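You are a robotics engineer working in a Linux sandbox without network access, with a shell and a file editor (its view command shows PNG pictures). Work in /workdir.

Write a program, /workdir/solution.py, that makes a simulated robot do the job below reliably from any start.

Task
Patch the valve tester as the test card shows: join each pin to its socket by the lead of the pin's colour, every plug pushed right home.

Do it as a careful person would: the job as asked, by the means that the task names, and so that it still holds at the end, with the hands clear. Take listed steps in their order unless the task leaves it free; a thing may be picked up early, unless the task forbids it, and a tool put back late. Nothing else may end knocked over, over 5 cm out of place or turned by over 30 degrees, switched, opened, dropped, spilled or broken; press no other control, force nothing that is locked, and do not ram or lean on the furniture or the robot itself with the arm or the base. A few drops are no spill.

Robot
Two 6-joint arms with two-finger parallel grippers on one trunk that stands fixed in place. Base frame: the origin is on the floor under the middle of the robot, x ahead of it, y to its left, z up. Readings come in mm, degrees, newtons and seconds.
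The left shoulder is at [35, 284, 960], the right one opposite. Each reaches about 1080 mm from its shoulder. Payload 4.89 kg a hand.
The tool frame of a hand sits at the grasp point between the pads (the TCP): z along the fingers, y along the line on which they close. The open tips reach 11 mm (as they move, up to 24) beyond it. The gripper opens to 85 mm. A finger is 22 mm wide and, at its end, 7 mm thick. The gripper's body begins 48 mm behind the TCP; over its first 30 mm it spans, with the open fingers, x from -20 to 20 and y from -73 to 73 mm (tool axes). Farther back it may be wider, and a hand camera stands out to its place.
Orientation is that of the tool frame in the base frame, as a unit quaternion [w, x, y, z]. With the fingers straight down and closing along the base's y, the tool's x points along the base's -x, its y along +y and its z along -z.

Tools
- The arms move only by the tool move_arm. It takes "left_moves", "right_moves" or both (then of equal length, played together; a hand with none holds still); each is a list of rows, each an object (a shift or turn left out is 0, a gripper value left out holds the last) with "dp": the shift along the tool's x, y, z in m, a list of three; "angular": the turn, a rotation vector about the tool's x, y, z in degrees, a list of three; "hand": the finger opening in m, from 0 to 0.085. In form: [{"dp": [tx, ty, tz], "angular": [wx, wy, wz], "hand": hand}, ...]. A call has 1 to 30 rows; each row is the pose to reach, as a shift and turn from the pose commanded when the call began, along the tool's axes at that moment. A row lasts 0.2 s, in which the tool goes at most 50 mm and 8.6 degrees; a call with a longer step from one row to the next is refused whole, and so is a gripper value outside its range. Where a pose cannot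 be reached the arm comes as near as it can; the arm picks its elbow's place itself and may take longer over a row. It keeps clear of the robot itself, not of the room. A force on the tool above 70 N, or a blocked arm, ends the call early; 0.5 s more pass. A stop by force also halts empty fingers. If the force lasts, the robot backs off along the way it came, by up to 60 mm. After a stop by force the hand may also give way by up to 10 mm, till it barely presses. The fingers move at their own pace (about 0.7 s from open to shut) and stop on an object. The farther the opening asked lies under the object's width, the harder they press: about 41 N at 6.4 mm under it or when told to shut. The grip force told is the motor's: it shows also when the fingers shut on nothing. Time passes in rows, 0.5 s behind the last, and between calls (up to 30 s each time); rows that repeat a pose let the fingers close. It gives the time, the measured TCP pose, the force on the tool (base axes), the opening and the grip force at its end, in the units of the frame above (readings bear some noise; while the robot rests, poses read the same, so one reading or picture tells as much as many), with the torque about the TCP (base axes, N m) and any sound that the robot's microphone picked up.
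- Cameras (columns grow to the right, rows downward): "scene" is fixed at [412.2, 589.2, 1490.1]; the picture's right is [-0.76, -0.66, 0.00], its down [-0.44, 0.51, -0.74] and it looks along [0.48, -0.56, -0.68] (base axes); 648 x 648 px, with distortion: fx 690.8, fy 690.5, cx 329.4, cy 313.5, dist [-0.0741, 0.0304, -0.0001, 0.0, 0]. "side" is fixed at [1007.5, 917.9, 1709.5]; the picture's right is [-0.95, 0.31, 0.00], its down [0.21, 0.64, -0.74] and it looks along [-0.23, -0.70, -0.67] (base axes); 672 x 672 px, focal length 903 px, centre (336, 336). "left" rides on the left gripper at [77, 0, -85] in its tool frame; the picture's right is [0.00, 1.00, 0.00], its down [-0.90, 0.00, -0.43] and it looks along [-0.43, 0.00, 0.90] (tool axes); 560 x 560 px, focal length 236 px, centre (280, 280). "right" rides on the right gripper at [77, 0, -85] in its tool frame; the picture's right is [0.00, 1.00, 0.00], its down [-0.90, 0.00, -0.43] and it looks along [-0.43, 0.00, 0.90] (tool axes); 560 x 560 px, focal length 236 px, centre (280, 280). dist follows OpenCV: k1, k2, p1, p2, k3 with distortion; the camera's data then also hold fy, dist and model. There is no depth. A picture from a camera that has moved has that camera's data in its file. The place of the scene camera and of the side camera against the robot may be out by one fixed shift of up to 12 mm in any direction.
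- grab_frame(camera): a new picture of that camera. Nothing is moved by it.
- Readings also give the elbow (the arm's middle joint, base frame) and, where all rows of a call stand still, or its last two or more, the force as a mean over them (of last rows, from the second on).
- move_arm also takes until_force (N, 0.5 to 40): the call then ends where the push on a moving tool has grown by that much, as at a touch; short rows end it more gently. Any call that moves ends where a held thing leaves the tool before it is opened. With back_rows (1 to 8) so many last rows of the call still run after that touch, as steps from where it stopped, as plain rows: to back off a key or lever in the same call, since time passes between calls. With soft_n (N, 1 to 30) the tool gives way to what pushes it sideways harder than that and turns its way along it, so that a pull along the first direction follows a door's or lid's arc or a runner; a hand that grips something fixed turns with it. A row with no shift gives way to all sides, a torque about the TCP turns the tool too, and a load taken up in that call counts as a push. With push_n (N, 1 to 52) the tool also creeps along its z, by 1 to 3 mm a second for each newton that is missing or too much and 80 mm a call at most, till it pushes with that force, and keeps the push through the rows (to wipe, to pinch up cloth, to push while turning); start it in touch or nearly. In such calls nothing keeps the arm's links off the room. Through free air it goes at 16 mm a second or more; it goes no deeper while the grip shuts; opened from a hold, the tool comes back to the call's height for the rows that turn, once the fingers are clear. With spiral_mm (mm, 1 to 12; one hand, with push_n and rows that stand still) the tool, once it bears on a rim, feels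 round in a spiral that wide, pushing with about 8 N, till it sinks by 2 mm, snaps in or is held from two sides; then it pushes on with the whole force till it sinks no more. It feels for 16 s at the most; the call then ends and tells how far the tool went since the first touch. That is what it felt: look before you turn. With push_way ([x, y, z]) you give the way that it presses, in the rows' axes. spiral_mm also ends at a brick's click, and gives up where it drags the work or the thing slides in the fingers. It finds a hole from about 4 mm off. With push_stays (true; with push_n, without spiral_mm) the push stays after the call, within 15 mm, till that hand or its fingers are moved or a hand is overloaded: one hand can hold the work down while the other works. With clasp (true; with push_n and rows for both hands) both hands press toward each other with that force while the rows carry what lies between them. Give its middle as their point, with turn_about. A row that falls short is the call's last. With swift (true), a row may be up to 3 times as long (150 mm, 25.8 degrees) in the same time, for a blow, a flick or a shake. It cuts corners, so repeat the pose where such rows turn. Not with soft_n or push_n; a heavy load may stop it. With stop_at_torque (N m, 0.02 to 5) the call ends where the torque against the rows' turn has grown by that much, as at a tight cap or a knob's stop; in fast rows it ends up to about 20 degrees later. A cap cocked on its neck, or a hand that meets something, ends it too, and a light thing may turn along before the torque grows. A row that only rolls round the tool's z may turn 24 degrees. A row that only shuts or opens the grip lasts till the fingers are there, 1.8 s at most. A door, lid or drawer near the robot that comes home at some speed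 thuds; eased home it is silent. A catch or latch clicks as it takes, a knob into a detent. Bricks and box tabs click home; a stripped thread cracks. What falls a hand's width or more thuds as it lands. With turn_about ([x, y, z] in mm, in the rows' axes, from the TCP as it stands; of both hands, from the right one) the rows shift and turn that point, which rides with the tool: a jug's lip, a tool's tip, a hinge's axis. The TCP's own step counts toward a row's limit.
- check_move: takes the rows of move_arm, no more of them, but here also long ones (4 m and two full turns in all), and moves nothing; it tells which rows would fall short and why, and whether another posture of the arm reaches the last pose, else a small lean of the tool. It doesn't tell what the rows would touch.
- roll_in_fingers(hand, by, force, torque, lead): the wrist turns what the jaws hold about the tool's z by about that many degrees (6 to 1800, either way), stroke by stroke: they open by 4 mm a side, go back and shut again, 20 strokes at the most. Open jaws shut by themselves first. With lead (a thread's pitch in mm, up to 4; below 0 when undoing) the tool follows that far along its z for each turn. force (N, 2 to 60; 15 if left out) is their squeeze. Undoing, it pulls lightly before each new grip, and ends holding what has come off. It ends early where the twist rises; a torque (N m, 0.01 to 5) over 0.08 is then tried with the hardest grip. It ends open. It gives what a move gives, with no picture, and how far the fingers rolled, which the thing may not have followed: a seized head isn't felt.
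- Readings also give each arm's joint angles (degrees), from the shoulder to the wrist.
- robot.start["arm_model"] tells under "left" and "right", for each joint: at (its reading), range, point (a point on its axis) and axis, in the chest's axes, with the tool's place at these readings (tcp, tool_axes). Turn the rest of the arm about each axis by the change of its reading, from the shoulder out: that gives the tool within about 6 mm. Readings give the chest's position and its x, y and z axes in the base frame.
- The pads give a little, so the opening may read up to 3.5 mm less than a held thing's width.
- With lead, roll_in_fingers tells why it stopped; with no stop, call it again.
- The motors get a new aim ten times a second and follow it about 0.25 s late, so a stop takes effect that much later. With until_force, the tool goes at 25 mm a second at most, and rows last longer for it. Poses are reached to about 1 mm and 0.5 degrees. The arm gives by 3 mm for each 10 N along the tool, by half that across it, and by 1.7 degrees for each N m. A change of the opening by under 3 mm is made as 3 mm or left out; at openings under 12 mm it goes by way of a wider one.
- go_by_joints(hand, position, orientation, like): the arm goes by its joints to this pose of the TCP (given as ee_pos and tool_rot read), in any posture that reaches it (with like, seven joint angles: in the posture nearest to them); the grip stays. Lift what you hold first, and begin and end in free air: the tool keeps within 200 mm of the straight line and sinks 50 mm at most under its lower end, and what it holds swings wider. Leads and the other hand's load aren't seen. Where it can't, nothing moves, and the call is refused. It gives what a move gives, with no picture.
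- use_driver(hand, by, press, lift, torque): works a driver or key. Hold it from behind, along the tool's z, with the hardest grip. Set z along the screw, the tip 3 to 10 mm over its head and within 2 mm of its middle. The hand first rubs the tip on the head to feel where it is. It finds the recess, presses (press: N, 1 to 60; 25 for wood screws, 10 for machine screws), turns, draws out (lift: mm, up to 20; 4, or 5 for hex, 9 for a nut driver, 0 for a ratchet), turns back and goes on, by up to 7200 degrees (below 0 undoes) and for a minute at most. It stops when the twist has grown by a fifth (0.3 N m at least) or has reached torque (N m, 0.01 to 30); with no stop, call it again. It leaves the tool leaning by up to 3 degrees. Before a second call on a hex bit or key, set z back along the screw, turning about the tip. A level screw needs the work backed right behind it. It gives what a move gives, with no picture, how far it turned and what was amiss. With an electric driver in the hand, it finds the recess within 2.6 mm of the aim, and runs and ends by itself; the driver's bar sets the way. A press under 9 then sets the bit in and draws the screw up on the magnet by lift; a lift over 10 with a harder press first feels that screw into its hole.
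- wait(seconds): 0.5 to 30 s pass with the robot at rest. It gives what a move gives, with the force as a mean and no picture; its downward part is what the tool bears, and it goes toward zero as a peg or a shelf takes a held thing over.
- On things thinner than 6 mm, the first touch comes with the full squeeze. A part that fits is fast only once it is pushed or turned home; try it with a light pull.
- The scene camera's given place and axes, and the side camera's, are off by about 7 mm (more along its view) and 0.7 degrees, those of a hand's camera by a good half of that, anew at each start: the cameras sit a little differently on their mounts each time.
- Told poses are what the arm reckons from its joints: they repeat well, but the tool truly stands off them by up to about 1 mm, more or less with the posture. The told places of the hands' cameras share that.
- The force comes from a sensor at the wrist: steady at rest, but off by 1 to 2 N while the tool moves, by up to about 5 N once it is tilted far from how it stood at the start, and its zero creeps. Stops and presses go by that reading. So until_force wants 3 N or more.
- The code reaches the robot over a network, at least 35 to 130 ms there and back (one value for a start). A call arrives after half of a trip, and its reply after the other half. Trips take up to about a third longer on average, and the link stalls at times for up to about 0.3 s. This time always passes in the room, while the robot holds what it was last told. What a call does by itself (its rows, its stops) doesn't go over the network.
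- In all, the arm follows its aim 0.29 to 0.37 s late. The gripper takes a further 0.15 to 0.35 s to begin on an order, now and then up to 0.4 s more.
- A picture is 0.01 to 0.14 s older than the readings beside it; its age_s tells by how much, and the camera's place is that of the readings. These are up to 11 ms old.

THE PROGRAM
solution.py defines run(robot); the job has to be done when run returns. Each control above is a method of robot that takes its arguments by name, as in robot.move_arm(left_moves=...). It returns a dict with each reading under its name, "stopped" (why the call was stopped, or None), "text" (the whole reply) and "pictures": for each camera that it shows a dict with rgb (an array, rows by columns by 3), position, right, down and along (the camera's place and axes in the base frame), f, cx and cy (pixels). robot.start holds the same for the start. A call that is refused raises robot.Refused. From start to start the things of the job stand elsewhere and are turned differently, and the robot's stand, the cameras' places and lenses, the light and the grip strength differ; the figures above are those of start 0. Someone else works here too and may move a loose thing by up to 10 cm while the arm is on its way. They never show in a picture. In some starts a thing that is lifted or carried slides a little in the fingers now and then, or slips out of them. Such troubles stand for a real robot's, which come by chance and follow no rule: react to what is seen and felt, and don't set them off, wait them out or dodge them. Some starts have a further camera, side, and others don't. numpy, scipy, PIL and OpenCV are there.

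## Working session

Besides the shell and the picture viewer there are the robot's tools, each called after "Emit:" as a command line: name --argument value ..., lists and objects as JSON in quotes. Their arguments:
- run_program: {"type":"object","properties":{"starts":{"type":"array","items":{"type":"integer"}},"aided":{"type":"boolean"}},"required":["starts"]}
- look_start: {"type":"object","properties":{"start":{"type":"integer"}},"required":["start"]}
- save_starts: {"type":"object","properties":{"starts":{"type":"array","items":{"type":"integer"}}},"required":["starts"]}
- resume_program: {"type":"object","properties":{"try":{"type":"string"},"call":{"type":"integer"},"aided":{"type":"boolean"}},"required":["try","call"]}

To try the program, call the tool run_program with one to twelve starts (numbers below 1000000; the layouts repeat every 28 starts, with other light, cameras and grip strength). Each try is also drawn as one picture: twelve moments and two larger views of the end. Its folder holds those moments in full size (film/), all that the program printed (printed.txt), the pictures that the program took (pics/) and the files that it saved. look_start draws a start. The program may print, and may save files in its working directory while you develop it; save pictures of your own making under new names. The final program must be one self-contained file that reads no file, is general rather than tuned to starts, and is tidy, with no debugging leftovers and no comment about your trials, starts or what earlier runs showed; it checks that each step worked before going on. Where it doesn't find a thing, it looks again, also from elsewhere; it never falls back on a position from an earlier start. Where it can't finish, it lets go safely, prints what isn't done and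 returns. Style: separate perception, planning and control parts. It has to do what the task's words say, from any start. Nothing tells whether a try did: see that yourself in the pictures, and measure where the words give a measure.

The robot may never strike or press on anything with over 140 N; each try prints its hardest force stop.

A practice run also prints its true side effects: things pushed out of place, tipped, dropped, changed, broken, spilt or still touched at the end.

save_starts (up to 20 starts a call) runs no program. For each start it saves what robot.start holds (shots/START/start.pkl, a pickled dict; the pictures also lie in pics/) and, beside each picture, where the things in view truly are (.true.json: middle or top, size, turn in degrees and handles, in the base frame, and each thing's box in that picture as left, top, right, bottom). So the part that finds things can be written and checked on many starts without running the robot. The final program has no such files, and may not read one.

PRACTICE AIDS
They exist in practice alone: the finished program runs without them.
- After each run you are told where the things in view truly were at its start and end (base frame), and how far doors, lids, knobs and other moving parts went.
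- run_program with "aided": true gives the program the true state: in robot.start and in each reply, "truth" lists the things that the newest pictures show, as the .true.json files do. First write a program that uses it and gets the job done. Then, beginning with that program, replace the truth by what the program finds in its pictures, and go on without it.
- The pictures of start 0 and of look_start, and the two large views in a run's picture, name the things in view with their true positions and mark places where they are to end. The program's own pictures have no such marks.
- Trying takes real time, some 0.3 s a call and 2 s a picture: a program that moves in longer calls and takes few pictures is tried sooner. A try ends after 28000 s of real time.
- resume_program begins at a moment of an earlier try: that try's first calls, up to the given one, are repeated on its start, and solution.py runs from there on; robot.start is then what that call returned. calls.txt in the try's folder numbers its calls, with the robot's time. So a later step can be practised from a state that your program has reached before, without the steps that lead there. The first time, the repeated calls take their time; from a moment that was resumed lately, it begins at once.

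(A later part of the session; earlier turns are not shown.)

```bash
cd /workdir && wc -l src/*.py && cat src/00_head.py && cat src/80_job.py
```

```text
  221 src/00_head.py
   69 src/10_camera.py
  131 src/20_panel.py
  329 src/30_plugs.py
  147 src/35_room.py
   74 src/50_kin.py
  431 src/55_plan.py
  107 src/70_control.py
  486 src/80_job.py
 1995 total
"""Patch the valve tester as its test card shows.

Each lead is lifted from the bench by one plug. The other hand takes the plug that
hangs down, so that both ends stay under control, and the two plugs are pushed home
one after the other. The parts are: geometry, perception, planning, control, the job.
"""
from collections import namedtuple
from itertools import product

import cv2
import numpy as np
from scipy.optimize import least_squares, linear_sum_assignment
from scipy.spatial.transform import Rotation

# The colours of the pins from left to right, and of the card's rows from the top.
PIN_ROW = ["brown", "red", "orange", "yellow", "green", "blue", "purple", "grey", "white"]

# Sizes of the parts, in mm and degrees. Lengths on a plug count from the tip of its pin.
PITCH, ROW_GAP, SLOPE = 34.0, 55.0, 20.0
PIN_ROW_HEIGHT = 42.5
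TESTER_FRONT, TESTER_BACK, TESTER_HALF_WIDTH, DECK_HEIGHT = -34.0, 168.0, 167.0, 33.0
DISC_RADII = (11.0, 9.5)
PIN_END, BARREL_MIDDLE, PINCH, BARREL_END, PLUG_END = 17.5, 32.5, 39.5, 47.5, 57.0
PIN_RADIUS, BARREL_RADIUS = 2.0, 6.0
CABLE_LENGTH = 228.0
CARD_WIDTH, CARD_HEIGHT, CARD_LEAN, CARD_STAND = 420.0, 300.0, 30.0, 102.0
CARD_ROWS = 246.0 - 27.8 * np.arange(9)
CARD_BAR, CARD_TEXT, LABEL_TEXT = (-113.0, -13.0), (77.0, 202.0), (11.0, 35.0)

# The hand, in tool axes.
FINGER_TIP, FINGER_HALF_WIDTH, FINGER_THICKNESS = 24.0, 11.0, 7.0

HANDS = ("left", "right")
OTHER = {"left": "right", "right": "left"}
SIDE = {"left": 1.0, "right": -1.0}


class Setback(Exception):
    """A step did not work out; the job decides how to go on."""


# ======================================================================== geometry

EX, EY, UP = np.eye(3)
FINGERS_DOWN = np.diag([-1.0, 1.0, -1.0])

Pose = namedtuple("Pose", "p R")


def unit(v):
    v = np.asarray(v, float)
    return v / np.linalg.norm(v, axis=-1, keepdims=True)


def across(v, axis):
    """The part of v that is square to the unit vector axis."""
    return v - axis * np.dot(v, axis)


def turn(axis, degrees):
    """The matrix of a turn about a unit axis."""
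    return cv2.Rodrigues(np.asarray(axis, float) * np.radians(degrees))[0]


def turn_between(a, b):
    """The matrix of the shortest turn that takes unit vector a to b."""
    axis = np.cross(a, b)
    size = np.linalg.norm(axis)
    return np.eye(3) if size < 1e-9 else turn(axis / size, angle_between(a, b))


def angle_between(a, b):
    return float(np.degrees(np.arctan2(np.linalg.norm(np.cross(a, b)), np.dot(a, b))))


def rotation_vector(matrix):
    """A turn as its axis times its angle in degrees."""
    return np.degrees(cv2.Rodrigues(np.ascontiguousarray(matrix))[0].ravel())


def heading(degrees):
    return np.array([np.cos(np.radians(degrees)), np.sin(np.radians(degrees)), 0.0])


def frame(z, x):
    z = unit(z)
    x = unit(across(np.asarray(x, float), z))
    return np.column_stack([x, np.cross(z, x), z])


def shifted(pose, shift):
    return Pose(pose.p + shift, pose.R)


def leaning(lean, side, roll=0.0):
    """Tool axes whose wrist leans from upright toward the level direction side."""
    tip = turn(unit(np.cross(UP, side)), lean)
    return tip @ turn(UP, roll) @ FINGERS_DOWN


def tilt_and_roll(axes):
    """Split tool axes into a roll about the vertical and a tilt after it."""
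    tilt = turn_between(-UP, axes[:, 2])
    x = tilt.T @ axes[:, 0]
    return rotation_vector(tilt), float(np.degrees(np.arctan2(-x[1], -x[0])))


def blend(a, b, shares):
    """Poses on the way from a to b. The roll never passes the wrist's stop."""
    (tilt_a, roll_a), (tilt_b, roll_b) = tilt_and_roll(a.R), tilt_and_roll(b.R)
    poses = []
    for s in shares:
        tilt = cv2.Rodrigues(np.radians(tilt_a + s * (tilt_b - tilt_a)))[0]
        roll = turn(UP, roll_a + s * (roll_b - roll_a))
        poses.append(Pose(a.p + s * (b.p - a.p), tilt @ roll @ FINGERS_DOWN))
    return poses


def gap(a, b):
    """How far two poses lie apart, in mm and in degrees."""
    return (float(np.linalg.norm(a.p - b.p)),
            float(np.linalg.norm(rotation_vector(a.R.T @ b.R))))


def segment_distance(points, start, end):
    """How far points lie from a segment, and at what share of its length."""
    span = end - start
    share = (points - start) @ span / (span @ span + 1e-9)
    nearest = start + np.clip(share, 0, 1)[..., None] * span
    return np.linalg.norm(points - nearest, axis=-1), share


def box_distance(points, low, high):
    """How far points lie outside a box; below 0 within it."""
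    over = np.maximum(np.subtract(low, points), np.subtract(points, high))
    return np.linalg.norm(np.maximum(over, 0), axis=-1) + np.minimum(over.max(axis=-1), 0)


def finger_tip(opening):
    """How far the fingers reach beyond the TCP; they swing back as they open."""
    return FINGER_TIP - 13.0 * (opening / 85.0) ** 2.3


class Plug(namedtuple("Plug", "tip axis")):
    """A plug's place: the tip of its pin and the way that the pin points."""

    def at(self, length):
        return self.tip - self.axis * length

    @property
    def middle(self):
        return self.at(BARREL_MIDDLE)

    @property
    def slant(self):
        """Of a plug in tool axes: its angle to the fingers."""
        return float(np.degrees(np.arctan2(self.axis[0], self.axis[2])))

    def distance(self, points):
        """How far points lie from the plug's middle line."""
        return segment_distance(points, self.tip, self.at(PLUG_END))[0]

    def in_tool(self, pose):
        return Plug(pose.R.T @ (self.tip - pose.p), pose.R.T @ self.axis)

    def in_base(self, pose):
        return Plug(pose.p + pose.R @ self.tip, pose.R @ self.axis)


class Tester:
    """The tester's place: its middle pin and the heading of its depth."""

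    def __init__(self, origin, yaw):
        self.origin, self.yaw = np.asarray(origin, float), float(yaw)
        self.bench = self.origin[2] - PIN_ROW_HEIGHT
        self.back = heading(yaw)
        self.row = np.cross(self.back, UP)
        slope = np.radians(SLOPE)
        self.uphill = self.back * np.cos(slope) + UP * np.sin(slope)
        self.normal = UP * np.cos(slope) - self.back * np.sin(slope)

    def socket(self, row, column):
        return self.origin + self.row * PITCH * (column - 4) + self.uphill * ROW_GAP * row

    def height(self, points):
        """How far points lie over the panel's plane."""
        return (points - self.origin) @ self.normal

    def local(self, points):
        """Points as depth, place along the rows and height, from the middle pin."""
        return (points - self.origin) @ np.column_stack([self.back, self.row, UP])

    def distance(self, points):
        """How far points lie outside the tester's body, at least; below 0 within it."""
        depth, place, height = np.moveaxis(self.local(points), -1, 0)
        return np.max([TESTER_FRONT - depth, depth - TESTER_BACK, np.abs(place) - TESTER_HALF_WIDTH,
                       height - DECK_HEIGHT, self.height(points)], axis=0)

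    def hides(self, point, eye):
        return bool(self.distance(np.linspace(point, eye, 60)).min() < 0)


class Card:
    """The test card's place: the middle of its lower edge and the heading of its lean."""

    def __init__(self, origin, yaw):
        self.origin, self.back = np.asarray(origin, float), heading(yaw)
        self.row = np.cross(self.back, UP)
        lean = np.radians(CARD_LEAN)
        self.rise = self.back * np.sin(lean) + UP * np.cos(lean)

    def distance(self, points):
        """How far points lie from the card and the stand under it."""
        offsets = points - self.origin
        card = offsets @ np.column_stack([self.row, self.rise, np.cross(self.row, self.rise)])
        stand = offsets @ np.column_stack([self.row, self.back, UP])
        return np.minimum(
            box_distance(card, (-CARD_WIDTH / 2, 0, -8), (CARD_WIDTH / 2, CARD_HEIGHT, 0)),
            box_distance(stand, (-150, 25, -200), (150, 200, 0)))


# ========================================================================= the job

class Job:
    """Surveys the bench, then patches lead after lead."""

    SETBACKS_A_LEAD = 10
    RESISTANCE = 7.0

    def __init__(self, robot):
        self.arms, self.plan = Arms(robot), Planner(robot.start)
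        self.targets = {colour: SOCKET_ROW.index(CARD[colour]) for colour in PIN_ROW}
        self.leads, self.levels, self.covered, self.overviews = {}, {}, set(), []
        self.grips, self.rough, self.misses, self.trail, self.trace = {}, set(), 0, [], None
        self.seated = {colour: [] for colour in PIN_ROW}

    # --- moving

    def travel(self, goals, openings=None, hanging=None, pace=Arms.ROW_MM):
        """Bring hands to their goals through free air."""
        widths = {hand: max(self.arms.opening(hand), (openings or {}).get(hand, 0)) for hand in HANDS}
        stages = self.plan.route(self.arms.poses(), goals, widths, hanging)
        self.go(*stages, openings=openings, pace=pace)

    def go(self, *stages, **options):
        if not self.arms.move(*stages, **options):
            raise Setback("a move ended early (%s)" % (self.arms.reading["stopped"] or "it fell short"))
        if not all(self.arms.holds(hand) for hand in self.grips):
            raise Setback("a plug left the fingers")

    def creep(self, *stages):
        """Go where leads may be in the way, and stop at any resistance."""
        self.go(*stages, until_force=self.RESISTANCE)

    def enter(self, stages):
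        """Creep through stages, and keep the way back."""
        for stage in stages:
            self.trail.append({hand: self.arms.pose(hand) for hand in stage})
            self.creep(stage)

    def leave(self):
        """Go back the way that was entered."""
        while self.trail:
            self.arms.move(self.trail.pop(), until_force=2 * self.RESISTANCE)

    def settle(self, hand, pose):
        """Take out what a move has left between a hand and its pose."""
        for _ in range(2):
            distance, angle = gap(self.arms.pose(hand), pose)
            if distance > 0.8 or angle > 0.6:
                self.go({hand: pose}, pace=15)

    def view_from(self, hand, pose, **options):
        self.travel({hand: pose}, **options)
        return self.arms.look(hand)

    def views_from(self, hand, poses):
        """Views from those of the poses that the hand can take."""
        return [self.view_from(hand, pose) for pose in poses if self.plan.is_free(hand, pose)]

    def rest(self, hand):
        if gap(self.arms.pose(hand), resting(hand))[0] > 10:
            self.travel({hand: resting(hand)})

    # --- surveying

    def survey(self):
        """Find the tester, the card, the bench's ends and the leads, and put the cameras right."""
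        self.rest("right")
        for y in (-40, 160, -160):
            first = self.view_from("left", Pose(np.array([740.0, y, 980.0]), FINGERS_DOWN))
            tester, score = search_tester(first, (771, 781, 791))
            if score > 0.5:
                break
        else:
            raise Setback("the tester is not in sight")
        self.plan.tester, self.plan.wall = tester, tester.origin[1] - 550
        panel, cards, benches = [first], [], []
        for hand in HANDS:
            side, middle = SIDE[hand], tester.origin + tester.uphill * 25
            panel += self.views_from(hand, [looking(middle, *place) for place in (
                (200, 5, 180, 0), (200, 22, 180, 0), (190, 35, 180 - 40 * side, -45 * side),
                (190, 30, 180 + 30 * side, 40 * side), (170, 50, 180, 0))])
            cards.append(self.view_from(hand, Pose(tester.origin + (-10, 70 * side, 200),
                                                   leaning(70, -EX))))
            benches += self.look_over_bench(hand)
            self.rest(hand)
        tester, self.arms.mounts, counts, miss = calibrate(panel, tester, self.arms.mounts)
        note("calibrated", tester.origin, tester.yaw, self.arms.mounts, counts, miss)
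        self.plan.tester = tester
        for hand in HANDS:
            self.arms.palettes[hand] = Palette([view for view in panel if view.hand == hand], tester)
        for view in cards + benches:
            view.set_mount(self.arms.mounts[view.hand])
            view.palette = self.arms.palettes[view.hand]
        self.plan.card, fit = find_card(cards, tester)
        self.plan.front, self.plan.wall = bench_ends(benches, tester)
        note("room", self.plan.card.origin, fit, self.plan.front, self.plan.wall)
        finds = lying_leads(benches, tester)
        self.leads = {colour: [find.plug for find in pair] for colour, pair in finds.items()}
        self.levels = {colour: np.mean([find.level for find in pair]) for colour, pair in finds.items()}
        for view in benches:
            self.covered |= covered_leads(view, self.leads, tester.bench)
        self.overviews = benches
        note("leads", {c: [(round(f.fit, 2), f.plug.middle, round(f.level, 2)) for f in p]
                       for c, p in finds.items()}, self.covered)
        dump("survey", (tester.origin, tester.yaw, self.arms.mounts,
                        {h: p.__dict__ for h, p in self.arms.palettes.items()}))

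    def look_over_bench(self, hand):
        origin = self.plan.tester.origin
        return self.views_from(hand, [Pose(origin + (ahead, 270 * SIDE[hand], 110), leaning(lean, -EX))
                                      for ahead, lean in ((-60, 5), (70, 20))])

    def tester_has_moved(self, hand, mark):
        """Look whether the tester still stands where it did; if not, find it anew."""
        view, before = self.arms.look(hand), self.plan.tester
        tester, count = follow_tester(view, before, mark, 4.0)
        note("tester", tester.origin - before.origin, tester.yaw - before.yaw, count)
        if count < 3:
            found, score = search_tester(view, [before.origin[2]])
            if found:
                found, count = follow_tester(view, found, mark, 5.0)
                tester = found if count >= 4 else tester
            note("searched", found and found.origin - before.origin, score, count)
        if np.linalg.norm(tester.socket(*mark) - before.socket(*mark)) < 4:
            return False
        self.plan.tester = Tester([*tester.origin[:2], before.origin[2]], tester.yaw)
        return True

    # --- lifting a lead

    def plugs_in_view(self, view, colour, middle, reach):
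        twin = TWINS.get(colour)
        finds = lying_plugs(view, colour, self.plan.tester, middle, reach)
        if twin in self.levels and colour in self.levels and not self.seated[twin]:
            finds = [find for find in finds if abs(find.level - self.levels[colour])
                     < abs(find.level - self.levels[twin])]
        return [find.plug for find in finds[:2]]
< truncated lines 371-414 >
...gers between their leads."""
        spot = plug.at(PLUG_END + 14) + crowded_side(view, plug) * 8.7
        rake = shifted(pose, across(spot - pose.p - pose.R[:, 2] * FINGER_TIP, UP))
        if self.plan.margin({hand: rake}, {hand: 40.0}) > LEAST_MARGIN:
            self.go({hand: shifted(pose, UP * 16)}, pace=15)
            self.arms.grip(hand, SHUT)
            self.lower(hand, rake)
            self.arms.grip(hand, 40.0)
            peek(self, hand)

    def pick_up(self, colour):
        """Grip one plug of a lying lead and lift it."""
        if not self.leads.get(colour):
            self.search(colour)
        hand, plug, pose, approach, view = self.aim_at_plug(colour)
        self.trail = [{hand: approach}, {hand: shifted(pose, UP * 25)}]
        if not (self.lower(hand, pose) and 9.5 < self.arms.grip(hand, SHUT) < 18):
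            peek(self, hand)
            self.arms.grip(hand, max(OPEN_TO_PICK, self.arms.opening(hand) + 6))
            if clutter_under(view, pose, self.plan.tester.bench) > 0.1:
                self.make_room(hand, plug, pose, view)
            raise Setback("the fingers missed the plug")
        self.note_grip(hand, plug)
        self.rough.add(hand)
        del self.leads[colour]
        self.leave()

    def note_grip(self, hand, plug):
        """Remember how a plug sits in the fingers, which have centred it."""
        held = plug.in_tool(self.arms.pose(hand))
        self.grips[hand] = Plug(held.tip * (1, 0, 1), unit(held.axis * (1, 0, 1)))
        self.rough.discard(hand)
        note("grip", hand, self.grips[hand])

    # --- passing plugs from hand to hand

    def present(self, hand):
        """Let the lead in this hand hang at the station."""
        grip = self.grips[hand]
        if np.linalg.norm(hanging_place(grip.in_base(self.arms.pose(hand))) - self.plan.station()) > 10:
            self.rest(OTHER[hand])
            widths = {h: self.arms.opening(h) for h in HANDS}
            self.creep(*self.plan.lifting(self.arms.poses(), hand, grip, widths))
            self.travel({hand: self.plan.holding(hand, grip)}, hanging=(hand, grip), pace=30)

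    def watch_hanging(self, hand, colour):
        """Find the plug that hangs from the other hand, once it has stopped swinging."""
        holder = self.arms.pose(OTHER[hand])
        middle = hanging_place(self.grips[OTHER[hand]].in_base(holder))
        for first, second in self.plan.watching(hand, middle, holder):
            self.travel({hand: first}, openings={hand: OPEN_TO_TAKE})
            self.arms.wait(4)
            views = [self.arms.look(hand), self.view_from(hand, second)]
            plug, fit = hanging_plug(views, colour, middle, (70, 70, 55))
            note("hanging", plug, fit, "expected", middle, "held", self.grips[OTHER[hand]].in_base(holder))
            if fit > 0.45:
                middle = plug.middle
            if fit > LEAST_FIT:
                return plug, views
        raise Setback("no plug hangs from the hand")

    def take_hanging(self, hand, colour):
        """Take the plug that hangs from the other hand; after a miss, from another side."""
        self.present(OTHER[hand])
        holder = self.arms.pose(OTHER[hand])
        veer, slant = ((0, 0), (20, 6), (-20, 6))[self.misses % 3]
        grip = slanted_grip(BEST_GRIP.slant + slant)
        self.misses += 1
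        plug, views = self.watch_hanging(hand, colour)
        self.go({hand: backed(self.plan.taking(hand, plug, grip, holder, veer), 50)}, pace=25)
        plug, fit = fit_plug(views + [self.arms.look(hand)], colour, plug, (2, 2, 2), (4, 4))
        note("refit", plug, fit)
        if fit < 0.45:
            raise Setback("the hanging plug does not keep still")
        pose = self.plan.taking(hand, plug, grip, holder, veer)
        self.go({hand: pose}, pace=15)
        self.settle(hand, pose)
        width = self.arms.grip(hand, SHUT)
        self.note_grip(hand, plug)
        grip, fit = held_plug([self.arms.look(hand)], self.grips[hand])
        note("TAKEN", width, grip.in_base(self.arms.pose(hand)), grip.slant, grip.tip - self.grips[hand].tip, fit)
        if not (10.5 < width < 13.5 and is_fit_to_plug(grip)):
            self.release(hand)
            raise Setback("the hanging plug was not caught well")
        self.grips[hand], self.misses = grip, 0

    def let_hang(self, hand):
        """Lower this hand's plug under the other hand and let it go."""
        self.swing(self.plan.letting_hang(hand, self.grips))
        self.release(hand)

    def swing(self, goals):
        self.go(*self.plan.swing(self.arms.poses(), self.grips, goals), pace=30)

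    def release(self, hand):
        """Open the fingers and draw them back from a hanging plug."""
        self.grips.pop(hand)
        self.arms.grip(hand, OPEN_TO_TAKE)
        self.go({hand: backed(self.arms.pose(hand), 60)}, pace=20)

    # --- plugging in

    def depth(self, hand, tester):
        """How deep the held pin is in the panel."""
        return -float(tester.height(self.grips[hand].in_base(self.arms.pose(hand)).tip))

    def sink(self, hand, tester, depth, force):
        """Lower the held pin until it is this deep in the panel or meets this force; tell its depth."""
        self.arms.feel(hand, -tester.normal * (depth - self.depth(hand, tester)), force)
        if self.arms.is_blocked() or not self.arms.holds(hand):
            raise Setback("the arm is blocked, or the plug has left the fingers")
        return self.depth(hand, tester)

    def check_grip(self, hand, mark, azimuth):
        if not is_fit_to_plug(self.grips[hand]):
            self.rough.add(hand)
            raise Setback("the plug has shifted in the fingers")
        if self.plan.plugging_margin(hand, self.grips[hand], mark, azimuth) < LEAST_MARGIN:
            raise Setback("the arm would come too near the bench")

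    def feel_panel(self, hand, mark, azimuth):
        """Stand the held pin on the panel beside its socket, to see just where both of them are."""
        view = self.arms.look(hand)
        tester, count = follow_tester(view, self.plan.tester, mark, 4.0)
        seen, fit = held_plug(view, self.grips[hand])
        note("hover", tester.origin - self.plan.tester.origin, count, seen.tip, seen.slant, fit)
        pose = plugging(tester, self.grips[hand], mark, azimuth, 10)
        self.creep({hand: shifted(pose, pose.R[:, 1] * 5.5)})
        depth = self.sink(hand, tester, 12, 6)
        if depth < -5:
            depth = self.sink(hand, tester, 12, 12)
        view = self.arms.look(hand)
        tester, count = follow_tester(view, tester, mark, 3.0)
        self.grips[hand], fit = held_plug(view, self.grips[hand], tester)
        note("touch", depth, tester.origin - self.plan.tester.origin, count, self.grips[hand].tip, self.grips[hand].slant, fit)
        view.name and dump(view.name[:4] + "_touch", (tester.origin, tester.yaw, tuple(self.grips[hand]), mark))
        self.check_grip(hand, mark, azimuth)
        return tester

    def find_hole(self, hand, tester, mark, azimuth):
        """Dab with the held pin on its socket's middle and round it, until it goes in."""
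        aim = plugging(tester, self.grips[hand], mark, azimuth, 2.5)
        ways = np.array([unit(across(aim.R[:, 0], tester.normal)), aim.R[:, 1]])
        for offset in DABS:
            lifted = shifted(self.arms.pose(hand), tester.normal * (2.5 + self.depth(hand, tester)))
            self.go({hand: lifted}, {hand: shifted(aim, offset @ ways)}, pace=6)
            depths = [0.0, self.sink(hand, tester, 9, 7)]
            while depths[-2] + 0.5 < depths[-1] < 4:
                depths.append(self.sink(hand, tester, 9, 9))
            note("DAB", offset, depths[1:], ways @ (self.grips[hand].in_base(self.arms.pose(hand)).tip - tester.socket(*mark)))
            if depths[-1] >= 4:
                return
        self.rough.add(hand)
        raise Setback("the pin does not find its hole")

    def regrip(self, hand, tester, mark):
        """Loosen the fingers, so that the hole sets its plug straight, and grip it again."""
        plug = Plug(tester.socket(*mark) - tester.normal * self.depth(hand, tester), -tester.normal)
        self.arms.grip(hand, 16.0)
        self.arms.grip(hand, SHUT)
        self.note_grip(hand, plug)

    def push_home(self, hand, tester, mark):
        """Push a plug whose pin is in its hole, harder and harder, until it snaps home."""
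        for force in (24, 32, 40):
            depth = self.sink(hand, tester, PIN_END + 22, force)
            note("PUSH", force, depth, self.arms.heard("snap"))
            if self.arms.heard("snap"):
                return
            if depth > 5.5:
                self.regrip(hand, tester, mark)
        if depth > 11:
            self.arms.press(hand, self.grips[hand].axis, 52)
        if not self.arms.heard("snap"):
            self.rough.add(hand)
            raise Setback("the plug does not go home")

    def draw_back(self, hand):
        """Open the fingers and draw them out of the wiring, shedding any lead that hangs on them."""
        self.grips.pop(hand, None)
        self.trail = []
        self.arms.grip(hand, OPEN_AT_PANEL)
        self.arms.move({hand: backed(self.arms.pose(hand), 140)}, until_force=self.RESISTANCE)
        for way in self.plan.sheddings(hand, self.arms.pose(hand)):
            if not self.arms.reading["stopped"]:
                return
            note("SHED"); peek(self, hand, "scene")
            self.arms.move(*way, until_force=self.RESISTANCE)

    def plug_in(self, hand, colour, mark, azimuth):
        """Push the held plug home from a little above its socket, and let it go."""
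        above = self.arms.pose(hand)
        try:
            tester = self.feel_panel(hand, mark, azimuth)
            self.find_hole(hand, tester, mark, azimuth)
            self.push_home(hand, tester, mark)
        except Setback:
            peek(self, hand)
            pose, normal = self.arms.pose(hand), self.plan.tester.normal
            self.arms.move({hand: shifted(pose, normal * ((above.p - pose.p) @ normal))}, pace=5)
            raise
        peek(self, hand)
        self.seated[colour].append(mark)
        self.draw_back(hand)

    def plug_first(self, colour):
        """Bring both plugs to the panel and plug one into the upper row."""
        plan = self.plan
        upper, lower = (1, self.targets[colour]), (0, PIN_ROW.index(colour))
        ways = {hand: (plan.plugging_way(hand, self.grips[hand], upper),
                       plan.plugging_way(OTHER[hand], self.grips[OTHER[hand]], lower)) for hand in HANDS}
        first = min(HANDS, key=lambda hand: ways[hand][0][0] + ways[hand][1][0])
        note("ways", ways, first)
        for hand, (cost, _) in zip((first, OTHER[first]), ways[first]):
            if cost > 50:
                self.rough.add(hand)
                raise Setback("the plug cannot be brought to its socket as it is held")
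        azimuth = ways[first][0][1]
        high, *stages = plan.entering(first, self.grips[first], upper, azimuth)
        self.swing(high)
        if self.tester_has_moved(OTHER[first], upper):
            raise Setback("the tester has moved")
        self.enter(stages)
        self.plug_in(first, colour, upper, azimuth)

    def plug_second(self, colour):
        """Plug the held end into the pin of the lead's colour."""
        (hand, grip), = self.grips.items()
        mark = (0, PIN_ROW.index(colour))
        self.rest(OTHER[hand])
        cost, azimuth = self.plan.plugging_way(hand, grip, mark)
        if cost > 50:
            self.rough.add(hand)
            raise Setback("the plug cannot be brought to its pin as it is held")
        before, *stages = self.plan.entering(hand, grip, mark, azimuth)
        self.creep(before)
        self.enter(stages)
        self.plug_in(hand, colour, mark, azimuth)

    def pull_out(self, colour):
        """Take a lead out of the panel again, because its free end is lost or badly held."""
        mark, holders = self.seated[colour][0], list(self.grips)
        (_, azimuth), hand = min((self.plan.plugging_way(hand, BEST_GRIP, mark), hand)
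                                 for hand in HANDS if hand not in holders)
        *ways_out, low = self.plan.entering(hand, BEST_GRIP, mark, azimuth)
        if holders:
            self.creep({OTHER[hand]: low[OTHER[hand]]})
        else:
            self.rest(OTHER[hand])
        home = plugging(self.plan.tester, BEST_GRIP, mark, azimuth, -PIN_END)
        outward = self.plan.tester.uphill * 25
        self.travel({hand: shifted(backed(home, 140), outward)}, openings={hand: OPEN_AT_PANEL})
        self.enter([{hand: shifted(backed(home, 50), outward)}, {hand: backed(home, 50)}])
        tester, _ = follow_tester(self.arms.look(hand), self.plan.tester, mark, 4.0)
        self.enter([{hand: plugging(tester, BEST_GRIP, mark, azimuth, -PIN_END)}])
        gripped = 10.5 < self.arms.grip(hand, SHUT) < 13.5
        if gripped:
            self.note_grip(hand, Plug(tester.socket(*mark) - tester.normal * PIN_END, -tester.normal))
            self.arms.feel(hand, tester.normal * (PIN_END + LOW), 25)
        if not gripped or self.depth(hand, tester) > 0:
            self.draw_back(hand)
            raise Setback("the plug does not come out")
        peek(self, hand)
        self.seated[colour].remove(mark)
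        self.trail = [{h: stage[h] for h in self.grips} for stage in ways_out]
        self.leave()

    # --- the whole

    def step(self, colour):
        """Do the next thing for a lead, by what the hands hold and what is plugged in."""
        rough = [hand for hand in self.grips if hand in self.rough]
        if self.seated[colour]:
            self.plug_second(colour) if self.grips and not rough else self.pull_out(colour)
        elif not self.grips:
            self.pick_up(colour)
        elif len(self.grips) == 1:
            self.take_hanging(OTHER[next(iter(self.grips))], colour)
        elif rough:
            self.let_hang(rough[0])
        else:
            self.plug_first(colour)

    def patch(self, colour):
        """Patch one lead, going on from wherever a setback leaves it."""
        setbacks = 0
        while len(self.seated[colour]) < 2:
            try:
                self.step(colour)
            except Setback as setback:
                note("SETBACK", colour, setback)
                print("%s lead: %s" % (colour, setback))
                peek(self, "left", "right", "scene")
                self.recover()
                setbacks += 1
                if setbacks > self.SETBACKS_A_LEAD:
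                    raise
        self.plan.patched.append(tuple(self.seated[colour]))

    def recover(self):
        """Take stock of what the hands still hold, and bring them back into free air."""
        self.arms.wait(1)
        for hand in [hand for hand in self.grips if not self.arms.holds(hand)]:
            self.trace = self.grips.pop(hand).in_base(self.arms.pose(hand)).middle
        self.leave()
```

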